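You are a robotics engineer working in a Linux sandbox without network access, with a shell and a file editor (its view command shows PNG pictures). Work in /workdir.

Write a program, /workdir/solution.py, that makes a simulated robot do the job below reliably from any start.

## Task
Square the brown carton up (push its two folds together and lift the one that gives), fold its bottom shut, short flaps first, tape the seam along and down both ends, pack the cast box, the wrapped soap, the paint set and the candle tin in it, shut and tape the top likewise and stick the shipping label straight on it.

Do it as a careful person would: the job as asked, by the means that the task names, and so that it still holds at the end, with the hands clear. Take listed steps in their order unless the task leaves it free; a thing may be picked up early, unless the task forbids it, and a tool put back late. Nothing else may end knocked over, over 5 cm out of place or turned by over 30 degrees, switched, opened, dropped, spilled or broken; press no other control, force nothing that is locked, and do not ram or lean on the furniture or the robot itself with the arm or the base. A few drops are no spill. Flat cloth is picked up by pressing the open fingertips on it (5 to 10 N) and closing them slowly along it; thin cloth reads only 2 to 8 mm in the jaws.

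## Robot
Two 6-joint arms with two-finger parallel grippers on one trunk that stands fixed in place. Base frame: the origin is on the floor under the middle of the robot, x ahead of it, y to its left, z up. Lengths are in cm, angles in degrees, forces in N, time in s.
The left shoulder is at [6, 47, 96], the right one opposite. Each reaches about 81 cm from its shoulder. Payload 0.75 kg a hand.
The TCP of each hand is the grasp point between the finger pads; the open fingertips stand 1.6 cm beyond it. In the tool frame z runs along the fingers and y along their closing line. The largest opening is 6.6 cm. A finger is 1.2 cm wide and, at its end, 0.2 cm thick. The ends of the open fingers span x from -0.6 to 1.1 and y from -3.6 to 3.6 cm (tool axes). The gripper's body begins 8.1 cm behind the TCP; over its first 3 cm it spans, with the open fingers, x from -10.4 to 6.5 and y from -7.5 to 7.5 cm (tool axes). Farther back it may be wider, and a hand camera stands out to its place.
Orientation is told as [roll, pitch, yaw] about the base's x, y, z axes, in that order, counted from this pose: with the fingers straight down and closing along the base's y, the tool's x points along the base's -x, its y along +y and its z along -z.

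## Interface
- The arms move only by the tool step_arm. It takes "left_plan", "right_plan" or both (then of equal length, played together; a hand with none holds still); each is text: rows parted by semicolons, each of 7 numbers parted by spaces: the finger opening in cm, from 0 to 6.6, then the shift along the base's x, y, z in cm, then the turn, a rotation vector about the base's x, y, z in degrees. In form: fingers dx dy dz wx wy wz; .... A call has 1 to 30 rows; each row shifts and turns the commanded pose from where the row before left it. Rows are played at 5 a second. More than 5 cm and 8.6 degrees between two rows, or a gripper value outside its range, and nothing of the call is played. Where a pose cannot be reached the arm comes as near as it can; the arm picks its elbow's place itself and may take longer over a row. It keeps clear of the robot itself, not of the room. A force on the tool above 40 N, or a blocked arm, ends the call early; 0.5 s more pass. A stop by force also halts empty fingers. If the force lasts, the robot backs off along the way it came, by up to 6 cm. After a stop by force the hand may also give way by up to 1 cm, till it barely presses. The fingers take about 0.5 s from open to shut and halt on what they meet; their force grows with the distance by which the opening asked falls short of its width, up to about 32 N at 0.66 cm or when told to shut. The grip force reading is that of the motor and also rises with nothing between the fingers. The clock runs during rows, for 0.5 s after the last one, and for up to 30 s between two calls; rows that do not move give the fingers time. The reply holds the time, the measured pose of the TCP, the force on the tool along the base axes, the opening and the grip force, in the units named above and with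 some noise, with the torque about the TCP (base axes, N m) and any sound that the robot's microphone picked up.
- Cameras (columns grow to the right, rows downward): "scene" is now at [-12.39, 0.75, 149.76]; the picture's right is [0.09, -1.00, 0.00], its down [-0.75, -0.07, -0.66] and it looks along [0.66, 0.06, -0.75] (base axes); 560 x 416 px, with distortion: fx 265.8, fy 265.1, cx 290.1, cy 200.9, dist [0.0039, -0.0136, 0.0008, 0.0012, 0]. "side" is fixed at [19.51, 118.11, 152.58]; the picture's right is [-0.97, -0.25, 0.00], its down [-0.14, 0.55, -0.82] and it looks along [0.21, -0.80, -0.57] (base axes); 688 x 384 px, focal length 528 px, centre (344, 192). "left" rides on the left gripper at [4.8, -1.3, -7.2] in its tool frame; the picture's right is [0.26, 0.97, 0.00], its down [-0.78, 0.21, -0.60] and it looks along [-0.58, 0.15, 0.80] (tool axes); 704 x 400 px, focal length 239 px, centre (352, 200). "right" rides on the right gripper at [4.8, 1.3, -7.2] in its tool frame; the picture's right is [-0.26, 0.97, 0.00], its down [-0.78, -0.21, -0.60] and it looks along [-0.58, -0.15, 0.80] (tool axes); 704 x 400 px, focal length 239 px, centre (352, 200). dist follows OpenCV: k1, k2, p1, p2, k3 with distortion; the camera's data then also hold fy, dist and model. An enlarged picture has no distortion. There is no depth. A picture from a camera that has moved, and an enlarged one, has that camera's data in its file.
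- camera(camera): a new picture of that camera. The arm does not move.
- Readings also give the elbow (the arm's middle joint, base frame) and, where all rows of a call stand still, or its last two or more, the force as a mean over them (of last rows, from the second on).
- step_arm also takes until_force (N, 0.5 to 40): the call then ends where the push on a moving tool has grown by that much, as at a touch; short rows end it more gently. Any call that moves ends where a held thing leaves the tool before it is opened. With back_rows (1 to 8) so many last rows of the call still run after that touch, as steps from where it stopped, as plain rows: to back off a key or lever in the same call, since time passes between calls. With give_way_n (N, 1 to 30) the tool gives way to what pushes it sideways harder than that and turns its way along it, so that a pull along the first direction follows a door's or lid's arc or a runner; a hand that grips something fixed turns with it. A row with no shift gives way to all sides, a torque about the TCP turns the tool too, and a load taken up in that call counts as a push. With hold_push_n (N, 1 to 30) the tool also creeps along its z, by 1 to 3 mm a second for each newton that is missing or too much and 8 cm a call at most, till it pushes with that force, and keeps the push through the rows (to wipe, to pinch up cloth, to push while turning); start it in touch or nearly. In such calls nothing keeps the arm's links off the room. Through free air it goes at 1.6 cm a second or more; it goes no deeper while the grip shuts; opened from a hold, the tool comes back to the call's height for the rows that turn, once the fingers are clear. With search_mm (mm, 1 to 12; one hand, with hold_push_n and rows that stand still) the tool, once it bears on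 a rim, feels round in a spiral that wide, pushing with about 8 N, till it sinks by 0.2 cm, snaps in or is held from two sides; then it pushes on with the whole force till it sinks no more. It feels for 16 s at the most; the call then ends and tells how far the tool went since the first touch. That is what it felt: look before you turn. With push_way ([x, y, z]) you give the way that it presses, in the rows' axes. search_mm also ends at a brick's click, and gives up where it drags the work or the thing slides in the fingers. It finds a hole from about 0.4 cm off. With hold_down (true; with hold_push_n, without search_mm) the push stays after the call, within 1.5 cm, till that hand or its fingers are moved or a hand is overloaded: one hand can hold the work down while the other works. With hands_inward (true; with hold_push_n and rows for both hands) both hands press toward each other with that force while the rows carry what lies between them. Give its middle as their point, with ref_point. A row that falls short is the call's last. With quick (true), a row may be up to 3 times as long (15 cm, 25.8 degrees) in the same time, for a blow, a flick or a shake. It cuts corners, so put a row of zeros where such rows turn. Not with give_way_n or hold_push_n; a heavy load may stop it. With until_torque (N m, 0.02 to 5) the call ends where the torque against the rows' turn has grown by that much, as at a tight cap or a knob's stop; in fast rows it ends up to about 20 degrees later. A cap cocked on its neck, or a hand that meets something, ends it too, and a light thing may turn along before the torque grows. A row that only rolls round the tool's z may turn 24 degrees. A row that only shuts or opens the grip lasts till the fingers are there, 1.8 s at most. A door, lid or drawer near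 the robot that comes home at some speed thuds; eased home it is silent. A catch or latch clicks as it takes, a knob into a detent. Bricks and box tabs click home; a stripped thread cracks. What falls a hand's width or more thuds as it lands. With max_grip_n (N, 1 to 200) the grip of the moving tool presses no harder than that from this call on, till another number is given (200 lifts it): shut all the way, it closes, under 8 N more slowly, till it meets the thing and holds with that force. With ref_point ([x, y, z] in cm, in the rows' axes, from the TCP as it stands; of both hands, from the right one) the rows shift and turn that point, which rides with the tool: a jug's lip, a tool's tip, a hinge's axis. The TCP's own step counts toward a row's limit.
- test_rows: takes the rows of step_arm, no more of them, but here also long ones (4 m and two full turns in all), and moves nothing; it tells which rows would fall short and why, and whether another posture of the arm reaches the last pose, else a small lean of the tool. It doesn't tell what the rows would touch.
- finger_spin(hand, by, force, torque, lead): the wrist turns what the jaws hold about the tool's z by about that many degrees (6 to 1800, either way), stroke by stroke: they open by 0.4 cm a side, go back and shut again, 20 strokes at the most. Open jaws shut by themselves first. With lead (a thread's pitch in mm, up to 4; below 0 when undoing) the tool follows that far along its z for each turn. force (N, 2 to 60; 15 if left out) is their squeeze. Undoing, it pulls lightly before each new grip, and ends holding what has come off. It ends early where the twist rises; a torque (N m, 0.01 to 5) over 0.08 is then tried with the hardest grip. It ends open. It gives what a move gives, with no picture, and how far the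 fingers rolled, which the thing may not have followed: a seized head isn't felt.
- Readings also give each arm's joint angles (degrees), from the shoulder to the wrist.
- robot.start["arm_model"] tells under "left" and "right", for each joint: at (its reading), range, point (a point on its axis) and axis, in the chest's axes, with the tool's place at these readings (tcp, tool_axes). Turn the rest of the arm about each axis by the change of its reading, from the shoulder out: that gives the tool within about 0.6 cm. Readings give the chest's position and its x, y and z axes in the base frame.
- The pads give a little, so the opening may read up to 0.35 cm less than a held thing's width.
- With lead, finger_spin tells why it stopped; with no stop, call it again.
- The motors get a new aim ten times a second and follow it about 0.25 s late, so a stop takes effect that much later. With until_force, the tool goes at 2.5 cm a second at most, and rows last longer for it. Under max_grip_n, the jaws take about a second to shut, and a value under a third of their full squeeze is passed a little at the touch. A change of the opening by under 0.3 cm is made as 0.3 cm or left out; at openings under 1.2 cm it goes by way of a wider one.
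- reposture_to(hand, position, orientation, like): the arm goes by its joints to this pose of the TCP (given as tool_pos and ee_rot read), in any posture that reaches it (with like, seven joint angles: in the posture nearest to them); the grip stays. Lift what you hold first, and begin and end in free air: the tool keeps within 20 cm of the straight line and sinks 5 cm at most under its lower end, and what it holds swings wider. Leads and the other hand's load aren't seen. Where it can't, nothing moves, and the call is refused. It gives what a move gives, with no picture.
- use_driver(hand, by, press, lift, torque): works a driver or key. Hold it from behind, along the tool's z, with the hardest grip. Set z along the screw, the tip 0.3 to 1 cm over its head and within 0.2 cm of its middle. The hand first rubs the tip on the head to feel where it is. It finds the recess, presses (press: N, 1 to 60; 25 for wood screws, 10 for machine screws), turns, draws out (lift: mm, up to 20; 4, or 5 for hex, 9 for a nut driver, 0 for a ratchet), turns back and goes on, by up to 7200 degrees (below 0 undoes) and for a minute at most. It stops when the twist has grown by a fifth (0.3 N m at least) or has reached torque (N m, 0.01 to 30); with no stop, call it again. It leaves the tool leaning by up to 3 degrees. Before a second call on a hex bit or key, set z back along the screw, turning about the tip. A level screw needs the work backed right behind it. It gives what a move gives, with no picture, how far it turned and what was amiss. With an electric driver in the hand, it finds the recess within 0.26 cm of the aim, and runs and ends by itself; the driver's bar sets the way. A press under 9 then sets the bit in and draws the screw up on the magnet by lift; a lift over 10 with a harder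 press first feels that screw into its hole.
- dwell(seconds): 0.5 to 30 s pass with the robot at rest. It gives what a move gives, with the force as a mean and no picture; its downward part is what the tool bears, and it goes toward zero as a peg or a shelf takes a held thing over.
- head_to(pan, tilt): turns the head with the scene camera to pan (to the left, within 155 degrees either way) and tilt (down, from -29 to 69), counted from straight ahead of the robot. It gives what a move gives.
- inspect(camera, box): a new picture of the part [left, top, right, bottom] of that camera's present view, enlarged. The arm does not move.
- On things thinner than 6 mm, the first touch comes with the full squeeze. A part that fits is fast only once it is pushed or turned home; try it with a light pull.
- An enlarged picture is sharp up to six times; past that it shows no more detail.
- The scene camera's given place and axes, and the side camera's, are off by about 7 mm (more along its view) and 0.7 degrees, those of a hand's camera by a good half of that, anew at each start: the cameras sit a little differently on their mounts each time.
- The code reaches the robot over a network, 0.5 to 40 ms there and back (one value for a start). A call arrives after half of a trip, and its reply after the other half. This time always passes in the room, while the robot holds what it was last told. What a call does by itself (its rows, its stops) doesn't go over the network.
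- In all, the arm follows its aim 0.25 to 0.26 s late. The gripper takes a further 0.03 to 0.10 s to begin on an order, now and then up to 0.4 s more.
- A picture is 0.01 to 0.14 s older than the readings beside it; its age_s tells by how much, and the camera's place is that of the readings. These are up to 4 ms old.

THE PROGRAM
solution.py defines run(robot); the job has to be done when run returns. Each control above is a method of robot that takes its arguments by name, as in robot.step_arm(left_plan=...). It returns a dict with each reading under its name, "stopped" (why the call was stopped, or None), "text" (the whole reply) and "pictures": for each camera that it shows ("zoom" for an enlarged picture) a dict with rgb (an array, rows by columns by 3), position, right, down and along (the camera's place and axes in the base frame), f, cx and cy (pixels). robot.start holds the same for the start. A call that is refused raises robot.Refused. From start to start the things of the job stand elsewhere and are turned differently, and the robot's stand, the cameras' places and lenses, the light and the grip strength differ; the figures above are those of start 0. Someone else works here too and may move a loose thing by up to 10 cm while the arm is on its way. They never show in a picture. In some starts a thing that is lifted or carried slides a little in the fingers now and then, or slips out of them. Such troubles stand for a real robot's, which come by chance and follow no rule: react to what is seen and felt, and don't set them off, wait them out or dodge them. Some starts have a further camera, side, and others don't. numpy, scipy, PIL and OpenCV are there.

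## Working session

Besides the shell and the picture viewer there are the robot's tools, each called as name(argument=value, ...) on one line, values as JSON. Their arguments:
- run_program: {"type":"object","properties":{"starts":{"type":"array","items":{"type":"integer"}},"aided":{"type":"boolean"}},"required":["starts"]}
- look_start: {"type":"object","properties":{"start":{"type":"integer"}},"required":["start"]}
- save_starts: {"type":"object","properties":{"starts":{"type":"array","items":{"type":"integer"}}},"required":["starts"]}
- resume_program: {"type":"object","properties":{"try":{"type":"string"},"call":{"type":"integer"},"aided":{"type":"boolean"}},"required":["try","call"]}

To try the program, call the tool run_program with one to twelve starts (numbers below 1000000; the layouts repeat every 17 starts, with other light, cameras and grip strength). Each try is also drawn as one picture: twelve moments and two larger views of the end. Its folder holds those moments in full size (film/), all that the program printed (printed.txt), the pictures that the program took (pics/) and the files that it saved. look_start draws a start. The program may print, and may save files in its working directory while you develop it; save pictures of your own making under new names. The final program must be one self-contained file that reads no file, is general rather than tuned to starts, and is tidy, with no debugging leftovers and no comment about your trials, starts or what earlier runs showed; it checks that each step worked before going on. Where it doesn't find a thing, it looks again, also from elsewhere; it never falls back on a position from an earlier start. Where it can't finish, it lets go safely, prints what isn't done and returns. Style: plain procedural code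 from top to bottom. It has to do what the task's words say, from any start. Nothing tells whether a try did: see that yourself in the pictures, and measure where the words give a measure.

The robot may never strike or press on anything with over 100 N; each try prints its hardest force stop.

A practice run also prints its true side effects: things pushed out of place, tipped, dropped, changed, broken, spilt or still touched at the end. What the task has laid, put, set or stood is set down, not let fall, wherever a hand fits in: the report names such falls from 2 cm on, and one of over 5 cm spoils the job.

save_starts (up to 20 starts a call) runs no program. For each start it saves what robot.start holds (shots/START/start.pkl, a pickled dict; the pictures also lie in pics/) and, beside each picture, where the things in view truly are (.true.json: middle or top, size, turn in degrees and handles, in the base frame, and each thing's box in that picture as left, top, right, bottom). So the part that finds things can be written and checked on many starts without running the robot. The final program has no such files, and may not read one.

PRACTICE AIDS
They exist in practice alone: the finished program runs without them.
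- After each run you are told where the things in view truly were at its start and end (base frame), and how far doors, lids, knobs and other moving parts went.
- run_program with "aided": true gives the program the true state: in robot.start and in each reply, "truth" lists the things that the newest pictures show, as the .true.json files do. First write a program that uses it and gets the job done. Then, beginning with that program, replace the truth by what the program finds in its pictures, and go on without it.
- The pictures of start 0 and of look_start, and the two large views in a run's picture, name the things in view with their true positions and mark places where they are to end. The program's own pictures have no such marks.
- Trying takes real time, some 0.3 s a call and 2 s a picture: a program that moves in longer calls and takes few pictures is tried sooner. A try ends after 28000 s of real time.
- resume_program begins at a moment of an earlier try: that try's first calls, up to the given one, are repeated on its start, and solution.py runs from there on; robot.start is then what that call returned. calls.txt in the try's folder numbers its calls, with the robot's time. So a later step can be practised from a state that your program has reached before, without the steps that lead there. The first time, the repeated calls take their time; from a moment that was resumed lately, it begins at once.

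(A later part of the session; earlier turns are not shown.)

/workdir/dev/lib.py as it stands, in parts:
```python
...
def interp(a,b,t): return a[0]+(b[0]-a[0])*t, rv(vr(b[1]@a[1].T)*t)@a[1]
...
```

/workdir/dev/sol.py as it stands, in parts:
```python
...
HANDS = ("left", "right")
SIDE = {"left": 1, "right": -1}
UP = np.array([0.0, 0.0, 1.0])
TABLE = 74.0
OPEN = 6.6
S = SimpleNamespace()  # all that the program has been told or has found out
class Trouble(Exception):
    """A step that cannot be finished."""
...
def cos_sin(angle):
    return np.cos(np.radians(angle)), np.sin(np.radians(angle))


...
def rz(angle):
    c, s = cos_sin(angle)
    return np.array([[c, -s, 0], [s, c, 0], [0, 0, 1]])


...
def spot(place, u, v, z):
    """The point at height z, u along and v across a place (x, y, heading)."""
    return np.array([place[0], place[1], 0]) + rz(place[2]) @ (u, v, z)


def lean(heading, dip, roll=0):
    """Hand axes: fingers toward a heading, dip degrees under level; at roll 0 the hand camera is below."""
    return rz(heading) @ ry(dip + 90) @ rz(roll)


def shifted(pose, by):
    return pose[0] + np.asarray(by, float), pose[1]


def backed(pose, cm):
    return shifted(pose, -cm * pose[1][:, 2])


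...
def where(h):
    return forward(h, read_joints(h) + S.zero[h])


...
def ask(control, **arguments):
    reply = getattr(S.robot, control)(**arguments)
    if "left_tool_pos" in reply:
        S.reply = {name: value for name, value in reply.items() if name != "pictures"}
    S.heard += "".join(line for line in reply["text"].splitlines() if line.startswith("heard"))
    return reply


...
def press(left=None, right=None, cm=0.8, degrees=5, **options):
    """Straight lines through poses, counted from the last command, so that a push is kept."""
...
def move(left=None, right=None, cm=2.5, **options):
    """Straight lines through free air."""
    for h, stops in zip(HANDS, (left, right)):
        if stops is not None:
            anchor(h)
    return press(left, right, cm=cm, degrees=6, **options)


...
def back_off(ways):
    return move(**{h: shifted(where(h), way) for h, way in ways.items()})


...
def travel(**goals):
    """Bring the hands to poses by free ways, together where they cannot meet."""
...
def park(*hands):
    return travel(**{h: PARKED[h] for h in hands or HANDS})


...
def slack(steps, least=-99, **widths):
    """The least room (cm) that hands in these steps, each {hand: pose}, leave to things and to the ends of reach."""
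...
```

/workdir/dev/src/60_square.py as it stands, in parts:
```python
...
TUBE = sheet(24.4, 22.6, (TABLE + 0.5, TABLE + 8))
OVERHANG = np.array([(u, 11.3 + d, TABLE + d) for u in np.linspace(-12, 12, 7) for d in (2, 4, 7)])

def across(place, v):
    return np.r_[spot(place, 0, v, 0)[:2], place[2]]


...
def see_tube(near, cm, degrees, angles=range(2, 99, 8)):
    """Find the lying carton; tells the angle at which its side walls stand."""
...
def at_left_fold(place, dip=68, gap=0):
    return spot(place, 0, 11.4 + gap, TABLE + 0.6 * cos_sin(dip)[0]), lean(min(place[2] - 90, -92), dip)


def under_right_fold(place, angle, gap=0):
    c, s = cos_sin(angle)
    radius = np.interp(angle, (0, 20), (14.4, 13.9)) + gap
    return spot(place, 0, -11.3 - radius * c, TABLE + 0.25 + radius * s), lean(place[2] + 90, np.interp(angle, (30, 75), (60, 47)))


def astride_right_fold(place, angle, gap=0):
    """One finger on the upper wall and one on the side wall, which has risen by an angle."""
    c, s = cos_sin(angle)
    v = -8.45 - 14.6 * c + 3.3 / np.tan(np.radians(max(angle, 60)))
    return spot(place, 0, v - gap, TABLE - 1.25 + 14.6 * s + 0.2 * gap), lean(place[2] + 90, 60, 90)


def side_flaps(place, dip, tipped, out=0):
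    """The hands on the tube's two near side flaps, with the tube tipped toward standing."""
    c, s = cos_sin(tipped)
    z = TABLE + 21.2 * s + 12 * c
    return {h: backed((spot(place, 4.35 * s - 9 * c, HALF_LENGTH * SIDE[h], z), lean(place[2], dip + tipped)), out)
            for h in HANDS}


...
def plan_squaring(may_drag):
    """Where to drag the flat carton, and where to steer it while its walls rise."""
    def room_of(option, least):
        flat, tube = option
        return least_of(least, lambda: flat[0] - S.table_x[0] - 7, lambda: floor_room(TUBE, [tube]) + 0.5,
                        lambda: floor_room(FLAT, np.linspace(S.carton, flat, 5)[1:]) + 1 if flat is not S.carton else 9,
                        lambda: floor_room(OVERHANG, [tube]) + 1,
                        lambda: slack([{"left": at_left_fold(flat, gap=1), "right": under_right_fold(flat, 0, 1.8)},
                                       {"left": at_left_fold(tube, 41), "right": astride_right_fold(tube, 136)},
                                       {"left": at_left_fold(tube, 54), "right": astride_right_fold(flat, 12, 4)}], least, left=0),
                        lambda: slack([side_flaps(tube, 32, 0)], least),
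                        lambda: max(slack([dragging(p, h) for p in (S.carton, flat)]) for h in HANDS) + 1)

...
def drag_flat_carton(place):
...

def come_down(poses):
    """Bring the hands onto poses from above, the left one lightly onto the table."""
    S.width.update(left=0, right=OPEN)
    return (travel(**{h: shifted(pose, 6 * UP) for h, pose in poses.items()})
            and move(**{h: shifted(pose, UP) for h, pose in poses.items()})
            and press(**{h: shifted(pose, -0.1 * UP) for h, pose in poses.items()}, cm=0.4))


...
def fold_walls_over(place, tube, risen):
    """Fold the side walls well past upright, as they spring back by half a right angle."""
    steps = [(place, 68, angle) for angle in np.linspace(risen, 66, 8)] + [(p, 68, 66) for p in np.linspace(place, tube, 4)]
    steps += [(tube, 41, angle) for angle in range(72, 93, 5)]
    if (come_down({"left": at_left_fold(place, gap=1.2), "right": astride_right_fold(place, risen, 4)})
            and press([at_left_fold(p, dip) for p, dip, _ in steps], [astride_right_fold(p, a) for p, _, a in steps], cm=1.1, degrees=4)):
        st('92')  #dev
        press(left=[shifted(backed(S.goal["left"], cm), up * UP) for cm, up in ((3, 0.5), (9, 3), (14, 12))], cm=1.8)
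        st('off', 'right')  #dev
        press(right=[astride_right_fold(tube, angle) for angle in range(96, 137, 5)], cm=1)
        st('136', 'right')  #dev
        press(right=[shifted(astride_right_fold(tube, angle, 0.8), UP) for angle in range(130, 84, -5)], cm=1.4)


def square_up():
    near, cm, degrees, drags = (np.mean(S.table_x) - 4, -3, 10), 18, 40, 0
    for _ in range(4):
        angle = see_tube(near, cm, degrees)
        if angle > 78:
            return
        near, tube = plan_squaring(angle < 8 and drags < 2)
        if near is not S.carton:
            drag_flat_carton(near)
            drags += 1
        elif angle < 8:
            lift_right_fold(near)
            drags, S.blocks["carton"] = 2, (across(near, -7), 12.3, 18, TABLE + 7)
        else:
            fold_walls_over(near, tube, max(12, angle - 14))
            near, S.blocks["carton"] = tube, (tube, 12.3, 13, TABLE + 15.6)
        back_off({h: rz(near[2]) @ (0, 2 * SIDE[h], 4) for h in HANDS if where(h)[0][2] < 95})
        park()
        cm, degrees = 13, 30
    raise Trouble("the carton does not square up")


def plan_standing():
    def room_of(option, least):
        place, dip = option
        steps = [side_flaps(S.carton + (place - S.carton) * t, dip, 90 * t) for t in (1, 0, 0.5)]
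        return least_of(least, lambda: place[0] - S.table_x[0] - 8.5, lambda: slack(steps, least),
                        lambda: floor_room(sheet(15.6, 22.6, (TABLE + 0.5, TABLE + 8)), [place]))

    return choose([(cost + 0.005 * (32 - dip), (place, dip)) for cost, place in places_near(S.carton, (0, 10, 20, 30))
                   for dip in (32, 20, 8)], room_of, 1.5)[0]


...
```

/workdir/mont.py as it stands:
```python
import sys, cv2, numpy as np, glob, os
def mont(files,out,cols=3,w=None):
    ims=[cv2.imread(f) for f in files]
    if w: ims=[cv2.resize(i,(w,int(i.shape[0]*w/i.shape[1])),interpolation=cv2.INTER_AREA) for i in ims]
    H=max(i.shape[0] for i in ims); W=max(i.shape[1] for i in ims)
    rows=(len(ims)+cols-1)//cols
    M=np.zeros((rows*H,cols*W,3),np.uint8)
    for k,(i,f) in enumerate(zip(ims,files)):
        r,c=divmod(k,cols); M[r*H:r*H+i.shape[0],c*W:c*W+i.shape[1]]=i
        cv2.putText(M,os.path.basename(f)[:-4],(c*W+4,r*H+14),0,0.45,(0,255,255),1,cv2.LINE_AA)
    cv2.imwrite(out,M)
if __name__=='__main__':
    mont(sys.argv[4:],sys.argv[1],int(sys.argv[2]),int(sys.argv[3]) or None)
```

```bash
cd /workdir && python3 - <<'E'
p='dev/src/60_square.py'; s=open(p).read()
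i=s.index('def astride_right_fold'); j=s.index('def side_flaps')
s=s[:i]+'''def astride_right_fold(place, angle, gap=0):
    """One finger under the side wall, which has risen by an angle; the other comes down on the upper wall."""
    dip = np.interp(angle, (60, 90), (50, 60))
    (c, s), (cd, sd) = cos_sin(angle), cos_sin(dip)
    under = OPEN * cd * np.interp(angle, (50, 80), (0.55, 1))
    v = -11.3 - 14.7 * c + under / np.tan(np.radians(max(angle, dip))) + sd * OPEN / 2
    return spot(place, 0, v - gap, TABLE + 0.4 + 14.7 * s - under + cd * OPEN / 2), lean(place[2] + 90, dip, 90)


'''+s[j:]
s=s.replace("fold_walls_over(near, tube, max(12, angle - 14))","fold_walls_over(near, tube, angle)")
s=s.replace("""        st('136', 'right')  #dev
""","""        st('136', 'right')  #dev
        ask("dwell", seconds=10)
""")
s=s.replace("if angle > 78:","if angle > 70:")
open(p,'w').write(s)
E
./build 066_start141 2
```

```text
try 066_start141 call 30
```

resume_program(try="066_start141", call=30, aided=true)

```text
start 141: the program ran to its end; ended at 137 s after 37 calls; force stops 4, the hardest at 41 N; side effects: none; picture: runs/071_start141/film.png
truly, at the start (base frame, cm): brown carton middle [35.5, -2.5, 74.2], turned -90.0 degrees; cast box middle [25.5, 17.5, 75.5], turned -88.0 degrees; brown carton inside top [31.3, -2.5, 81.8], turned -90.0 degrees; wrapped soap middle [36.0, 25.9, 75.3], turned 129.0 degrees; paint set middle [24.5, -37.0, 75.6], turned -88.0 degrees; candle tin middle [30.4, 36.7, 75.8], turned 179.0 degrees; shipping label middle [47.5, 23.0, 81.5], turned -90.0 degrees; brown carton left wall middle [35.5, 1.0, 74.8], turned to 2.0 degrees (shut 90.0, open 0.0); brown carton back wall middle [35.5, -17.5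, 75.1], turned to 178.0 degrees (shut 90.0, open 0.0); brown carton front bottom flap middle [26.9, -2.5, 74.2], turned to 0.0 degrees (shut 90.0, open 0.0); brown carton left bottom flap middle [27.3, 1.0, 74.8], turned to 0.0 degrees (shut 90.0, open 0.0); brown carton back bottom flap middle [26.9, -17.5, 75.1], turned to 0.0 degrees (shut 90.0, open 0.0); brown carton front top flap middle [44.1, -2.5, 74.2], turned to 0.0 degrees (shut 90.0, open 0.0); brown carton left top flap middle [43.7, 1.0, 74.8], turned to 0.0 degrees (shut 90.0, open 0.0); brown carton back top flap middle [44.1, -17.5, 75.1], turned to 0.0 degrees (shut 90.0, open 0.0); label feeder middle [50.1, 23.0, 77.7], turned -90.0 degrees
truly, at the end (base frame, cm): brown carton middle [37.8, 3.8, 74.2], turned -75.0 degrees; cast box middle [25.4, 17.9, 75.5], turned -85.0 degrees; brown carton inside top [33.7, 2.7, 81.8], turned -75.0 degrees; wrapped soap middle [36.1, 26.0, 75.3], turned 129.0 degrees; paint set middle [24.5, -37.0, 75.6], turned -88.0 degrees; candle tin middle [30.4, 36.7, 75.8], turned 179.0 degrees; shipping label middle [47.9, 24.2, 81.5], turned -93.0 degrees; red tape gun middle [42.9, -44.4, 76.9], turned 32.0 degrees
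truly, parts that move: brown carton left wall turns from 90 (shut) to 0 (open) degrees: 2 at the start, 2 to 68.8 on the way, 34.9 at the end; brown carton back wall turns from 90 (shut) to 0 (open) degrees: 178 at the start, 111.2 to 178 on the way, 145.1 at the end; brown carton front bottom flap turns from 90 (shut) to 0 (open) degrees: 0 at the start, 0 to 0 on the way, 0 at the end; brown carton left bottom flap turns from 90 (shut) to 0 (open) degrees: 0 at the start, 0 to 0 on the way, 0 at the end; brown carton back bottom flap turns from 90 (shut) to 0 (open) degrees: 0 at the start, 0 to 0 on the way, 0 at the end; brown carton front top flap turns from 90 (shut) to 0 (open) degrees: 0 at the start, 0 to 0 on the way, 0 at the end; brown carton left top flap turns from 90 (shut) to 0 (open) degrees: 0 at the start, -2.3 to 2.8 on the way, 1.6 at the end; brown carton back top flap turns from 90 (shut) to 0 (open) degrees: 0 at the start, 0 to 0 on the way, 0 at the end
```

```bash
cd /workdir; ./lg | head -40
```

```text
#### runs/071_start141
 30 == 2 square  t=36 wall=0
 31   tube 2 err [ 0.82  0.14 -0.1 ] 0.97  | (35.5,-2.5,74.2) -90 0
 31   chose (array([36.32, -2.36, -0.1 ]), array([36.32, -2.36,  4.9 ])) room 0.8
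 36 68 l e(0.6,0.5,-0.0) F(-3,14,7) w0.0 r e(1.2,-0.3,1.0) F(-2,-10,15) lw=69 rw=69 | (35.3,-2.2,74.3) -93 1
 40   tube 10 err [0.96 0.08 0.81] 0.93  | (34.9,-2.5,74.2) -93 0
 40   chose (array([35.86, -2.42, -2.19]), array([35.75, -5.42, -2.19])) room 1.2
 45   ! fold_walls_over<square_up row 16 (right hand): F passed its limit at 40 N (the reading 
 48   tube 18 err [0.29 0.24 0.67] 0.99  | (36.5,-3.9,74.2) -89 0
 48   chose (array([36.79, -3.66,  1.67]), array([36.79, -3.66,  1.67])) room -0.6
 53   ! fold_walls_over<square_up row 16 (right hand): F passed its limit at 40 N (the reading 
 56   tube 18 err [0.25 0.28 0.57] 0.97  | (38.2,-2.3,74.2) -81 0
 56   chose (array([38.45, -2.02,  9.57]), array([38.45, -2.02,  9.57])) room -0.8
 61 92 l e(0.3,0.4,0.0) F(-3,11,10) w0.0 r e(4.2,-3.5,1.9) F(1,-30,18) lw=43 rw=43 | (39.2,-1.2,77.4) -75 16
 62   ! fold_walls_over<square_up row 7 (left hand): the arm was blocked (hand on something ou 
 62 off r e(0.8,-0.1,0.3) F(-0,0,-2) lw=36 rw=36 | (36.8,4.0,76.8) -77 14
 63   ! fold_walls_over<square_up row 7 (right hand): F passed its limit at 41 N (the readings 
 63 136 r e(0.0,0.0,0.0) F(6,1,1) lw=38 rw=38 | (37.7,5.1,77.1) -76 15
 65   ! fold_walls_over<square_up row 5 (right hand): F passed its limit at 40 N (the readings 
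 67 FAILED Trouble('the carton does not square up')  | (37.8,3.8,74.2) -75 0 
```

```bash
cd /workdir && ls runs/071_start141/film | head -30; cat runs/071_start141/calls.txt | cut -c1-100 | sed -n 40,50p; python3 mont.py v/a.png 3 600 runs/071_start141/film/0[4-9]*
```

```text
00_34s.png
01_41s.png
02_58s.png
03_64s.png
04_69s.png
05_79s.png
06_90s.png
07_101s.png
08_107s.png
09_116s.png
10_137s.png
11_137s.png
40 57.9 s inspect
41 62.9 s step_arm
42 63.8 s step_arm
43 64.9 s step_arm
44 68.8 s step_arm
45 72.4 s step_arm
46 73.4 s step_arm
47 79.2 s step_arm
48 79.2 s inspect
49 84.2 s step_arm
50 85.1 s step_arm
```

View /workdir/v/a.png

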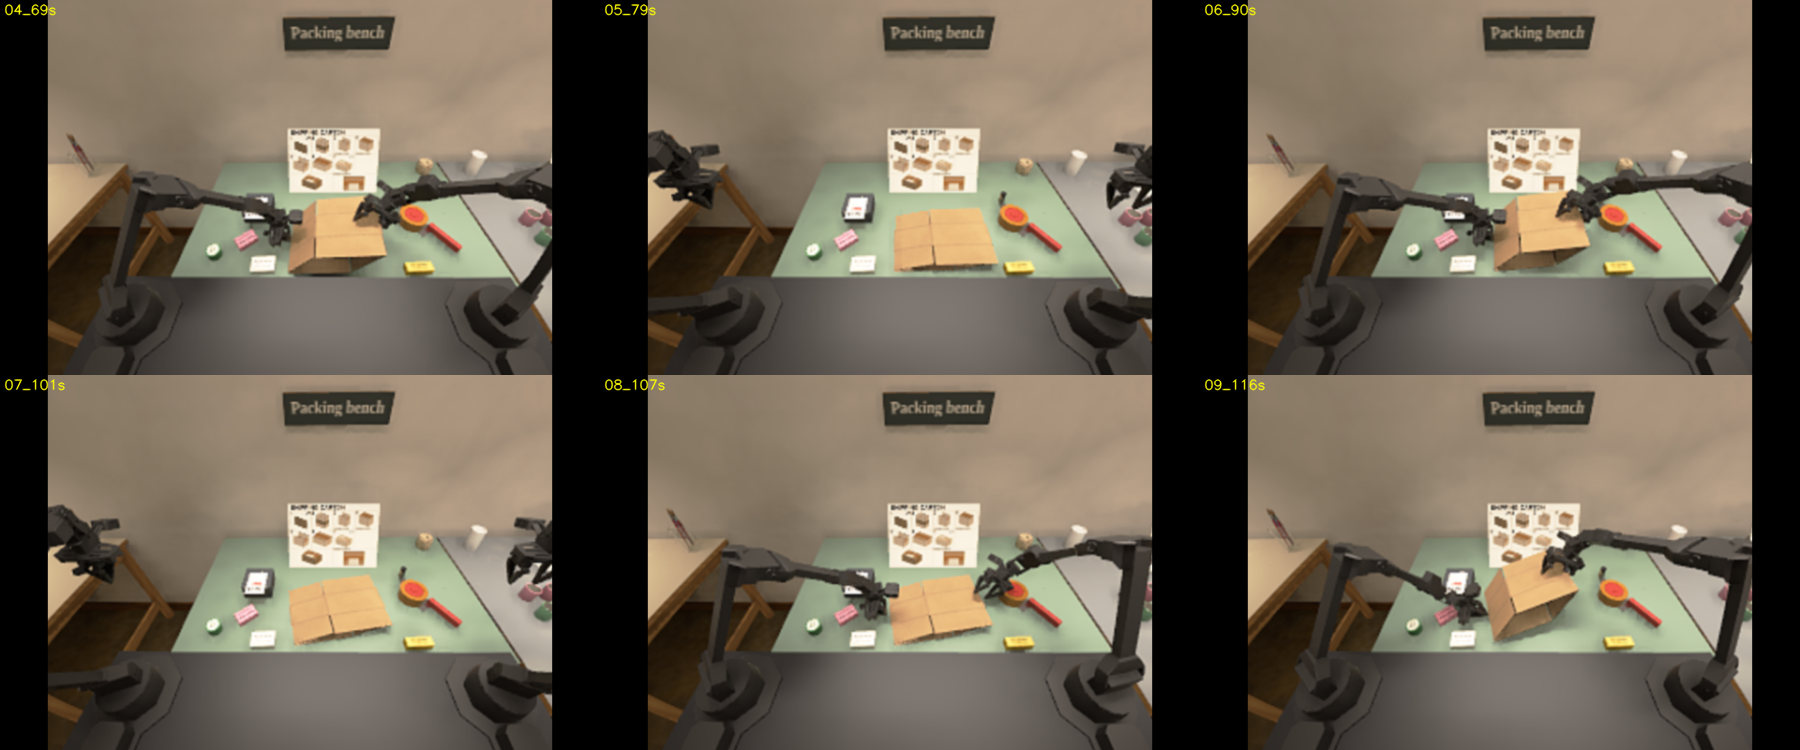

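```bash
cd /workdir && python3 - <<'E'
p='dev/src/60_square.py'; s=open(p).read()
i=s.index('def astride_right_fold'); j=s.index('def side_flaps')
s=s[:i]+'''def astride_right_fold(place, angle, gap=0):
    """One finger under the side wall, which has risen by an angle; the other comes down on the upper wall."""
    c, s = cos_sin(angle)
    v = -8.45 - 14.7 * c + 3.3 / np.tan(np.radians(max(angle, 60)))
    z = TABLE - 1.25 + 14.7 * s + np.interp(angle, (50, 80), (1.5, 0))
    return spot(place, 0, v - 1.8 * gap, z), lean(place[2] + 90, 60, 90)


'''+s[j:]
s=s.replace("radius = np.interp(angle, (0, 20), (14.4, 13.9)) + gap","radius = np.interp(angle, (0, 20), (14.4, 13.9)) + 1.8 * gap")
s=s.replace("under_right_fold(flat, 0, 1.8)","under_right_fold(flat, 0, 1)").replace("astride_right_fold(flat, 12, 4)","astride_right_fold(tube, 34, 2)")
i=s.index('def come_down'); j=s.index('def plan_standing')
s=s[:i]+'''def raise_walls(place, tube, risen, right_hand):
    """Push the folds together and take the right one up till the side walls stand; the left hand must end low."""
    dip = 41 if slack([{"left": at_left_fold(place, 41, 1)}], left=0) > 0.5 else 68
    start = {"left": at_left_fold(place, dip, 1), "right": right_hand(place, risen, 1 + (risen > 0))}
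    steps = [(place, dip, angle) for angle in np.linspace(risen, max(risen, 56), 9)]
    steps += [(p, dip, max(risen, 56)) for p in np.linspace(place, tube, 4)] + [(tube, 41, angle) for angle in range(62, 93, 6)]
    S.width.update(left=0, right=OPEN)
    return (travel(**{h: shifted(pose, 6 * UP) for h, pose in start.items()})
            and move(**{h: shifted(pose, UP) for h, pose in start.items()})
            and press(**{h: shifted(pose, -0.1 * UP) for h, pose in start.items()}, cm=0.4)
            and press(at_left_fold(place, dip), right_hand(place, risen), cm=0.5)
            and (st('in') or 1)  #dev
            and press([at_left_fold(p, d) for p, d, _ in steps], [right_hand(p, a) for p, _, a in steps], cm=1.1, degrees=4))


def fold_walls_over(tube):
    """Fold the side walls as far as they go, as they spring back by half a right angle."""
    st('92')  #dev
    press(left=[shifted(backed(S.goal["left"], cm), up * UP) for cm, up in ((3, 0.5), (9, 3), (14, 12))], cm=1.8)
    if press(right=[astride_right_fold(tube, angle) for angle in range(96, 137, 5)], cm=1):
        st('136', 'right')  #dev
        ask("dwell", seconds=10)
        press(right=[shifted(astride_right_fold(tube, angle, 0.4), UP) for angle in range(130, 69, -5)], cm=1.4)


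def square_up():
    near, cm, degrees, drags = (np.mean(S.table_x) - 4, -3, 10), 18, 40, 0
    for _ in range(4):
        angle = see_tube(near, cm, degrees)
        if angle > 70:
            return
        near, tube = plan_squaring(angle < 8 and drags < 2)
        if near is not S.carton:
            drag_flat_carton(near)
            drags += 1
        elif angle < 8:
            if raise_walls(near, tube, 0, under_right_fold):
                st('92')  #dev
                press(right=[under_right_fold(tube, angle, 0.5) for angle in range(85, 24, -10)], cm=1.5)
            near, S.blocks["carton"] = tube, (across(tube, -6), 12.3, 17, TABLE + 12)
        else:
            if raise_walls(near, tube, angle, astride_right_fold):
                fold_walls_over(tube)
            near, S.blocks["carton"] = tube, (tube, 12.3, 14, TABLE + 15.6)
        back_off({h: rz(near[2]) @ (0, 2 * SIDE[h], 4) for h in HANDS if where(h)[0][2] < 92})
        park()
        cm, degrees = 13, 30
    raise Trouble("the carton does not square up")


'''+s[j:]
s=s.replace("OVERHANG = np.array([(u, 11.3 + d, TABLE + d) for u in np.linspace(-12, 12, 7) for d in (2, 4, 7)])",
"OVERHANG = np.array([(u, side * (11.3 + d), TABLE + d) for u in np.linspace(-12, 12, 7) for d in (2, 4, 7) for side in (1, -1)])")
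open(p,'w').write(s)
E
./build 066_start141 2
```

```text
try 066_start141 call 30
```

resume_program(try="066_start141", call=30, aided=true)

```text
start 141: the program ran to its end; ended at 131 s after 31 calls; force stops 0; side effects: none; picture: runs/072_start141/film.png
truly, at the start (base frame, cm): brown carton middle [35.5, -2.5, 74.2], turned -90.0 degrees; cast box middle [25.5, 17.5, 75.5], turned -88.0 degrees; brown carton inside top [31.3, -2.5, 81.8], turned -90.0 degrees; wrapped soap middle [36.0, 25.9, 75.3], turned 129.0 degrees; paint set middle [24.5, -37.0, 75.6], turned -88.0 degrees; candle tin middle [30.4, 36.7, 75.8], turned 179.0 degrees; shipping label middle [47.5, 23.0, 81.5], turned -90.0 degrees; brown carton left wall middle [35.5, 1.0, 74.8], turned to 2.0 degrees (shut 90.0, open 0.0); brown carton back wall middle [35.5, -17.5, 75.1], turned to 178.0 degrees (shut 90.0, open 0.0); brown carton front bottom flap middle [26.9, -2.5, 74.2], turned to 0.0 degrees (shut 90.0, open 0.0); brown carton left bottom flap middle [27.3, 1.0, 74.8], turned to 0.0 degrees (shut 90.0, open 0.0); brown carton back bottom flap middle [26.9, -17.5, 75.1], turned to 0.0 degrees (shut 90.0, open 0.0); brown carton front top flap middle [44.1, -2.5, 74.2], turned to 0.0 degrees (shut 90.0, open 0.0); brown carton left top flap middle [43.7, 1.0, 74.8], turned to 0.0 degrees (shut 90.0, open 0.0); brown carton back top flap middle [44.1, -17.5, 75.1], turned to 0.0 degrees (shut 90.0, open 0.0); label feeder middle [50.1, 23.0, 77.7], turned -90.0 degrees
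truly, at the end (base frame, cm): brown carton middle [26.0, 0.1, 86.4], turned -90.0 degrees; cast box middle [25.5, 17.5, 75.5], turned -88.0 degrees; brown carton inside top [33.6, 0.1, 90.6], turned -90.0 degrees; wrapped soap middle [36.0, 25.9, 75.3], turned 129.0 degrees; paint set middle [24.5, -37.0, 75.6], turned -88.0 degrees; candle tin middle [30.4, 36.7, 75.8], turned 179.0 degrees; shipping label middle [47.5, 23.0, 81.5], turned -90.0 degrees; red tape gun middle [42.9, -44.4, 76.9], turned 32.0 degrees
truly, parts that move: brown carton left wall turns from 90 (shut) to 0 (open) degrees: 2 at the start, 2 to 135 on the way, 89.4 at the end; brown carton back wall turns from 90 (shut) to 0 (open) degrees: 178 at the start, 45 to 178 on the way, 90.6 at the end; brown carton front bottom flap turns from 90 (shut) to 0 (open) degrees: 0 at the start, 0 to 0.8 on the way, 0.8 at the end; brown carton left bottom flap turns from 90 (shut) to 0 (open) degrees: 0 at the start, -1.2 to 1.9 on the way, 1.5 at the end; brown carton back bottom flap turns from 90 (shut) to 0 (open) degrees: 0 at the start, 0 to 1 on the way, 0.1 at the end; brown carton front top flap turns from 90 (shut) to 0 (open) degrees: 0 at the start, 0 to 0.2 on the way, 0.2 at the end; brown carton left top flap turns from 90 (shut) to 0 (open) degrees: 0 at the start, 0 to 0 on the way, -0 at the end; brown carton back top flap turns from 90 (shut) to 0 (open) degrees: 0 at the start, 0 to 0 on the way, 0 at the end
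```

```bash
cd /workdir; ./lg | head -40
```

```text
#### runs/072_start141
 30 == 2 square  t=36 wall=0
 31   tube 2 err [ 0.82  0.14 -0.1 ] 0.97  | (35.5,-2.5,74.2) -90 0
 31   chose (array([36.32, -2.36, -0.1 ]), array([36.32, -2.36,  4.9 ])) room 0.8
 35 in l e(0.4,0.3,-0.0) F(-6,14,7) w0.0 r e(0.4,-0.4,0.2) F(-5,-10,11)  | (35.1,-2.1,74.2) -93 0
 37 92 l e(0.7,0.5,0.0) F(1,4,8) w0.0 r e(1.1,0.1,1.2) F(0,-4,14) lw=93 rw=93 | (35.1,-2.1,74.6) -89 2
 41   tube 34 err [ 0.12  0.04 -0.29] 0.96  | (35.0,-2.2,74.2) -88 0
 41   chose (array([35.12, -2.16,  1.71]), array([35.12, -2.16,  1.71])) room 0.7
 45 in l e(0.1,0.0,-0.0) F(-5,6,2) w0.0 r e(0.2,-0.1,0.1) F(-5,-2,2) lw=38 rw=38 | (35.1,-2.4,74.2) -88 0
 46 92 l e(0.3,0.3,-0.0) F(1,4,6) w0.0 r e(0.8,-0.0,0.6) F(-3,-5,6) lw=93 rw=93 | (35.4,-2.3,74.2) -87 0
 48 136 r e(0.4,0.1,0.7) F(-4,-7,11) lw=135 rw=135 | (35.5,-2.5,74.2) -87 0
 53   tube 82 err [ 0.58 -0.1   0.94] 0.95  | (35.4,-3.0,74.2) -87 0
 53 == 3 stand  t=104 wall=106
 53   chose (array([33.,  0.,  0.]), 32) room 1.5
 56 gripped l e(0.2,0.1,-0.2) F(-1,-3,3) w0.3 r e(0.0,0.0,-0.0) F(-1,-2,1) w0.3 lw=90 rw=90 | (37.9,-2.7,74.2) -84 1
 58 stood l e(-0.0,-0.1,1.8) F(9,-6,19) w0.3 r e(-0.1,0.0,1.6) F(0,-0,13) w0.3 lw=89 rw=89 | (25.1,0.0,86.2) -90 89
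 61 == END t=131 wall=155  | (26.0,0.1,86.4) -90 90
```

```bash
cd /workdir && ls && wc -l dev/src/*.py
```

```text
build
dev
lg
mont.py
pics
runs
shots
show
solution.py
start0
v
  307 dev/src/10_base.py
   50 dev/src/20_camera.py
   84 dev/src/30_cal.py
  240 dev/src/40_see.py
   55 dev/src/50_plan.py
  174 dev/src/60_square.py
    8 dev/src/99.py
  918 total
```

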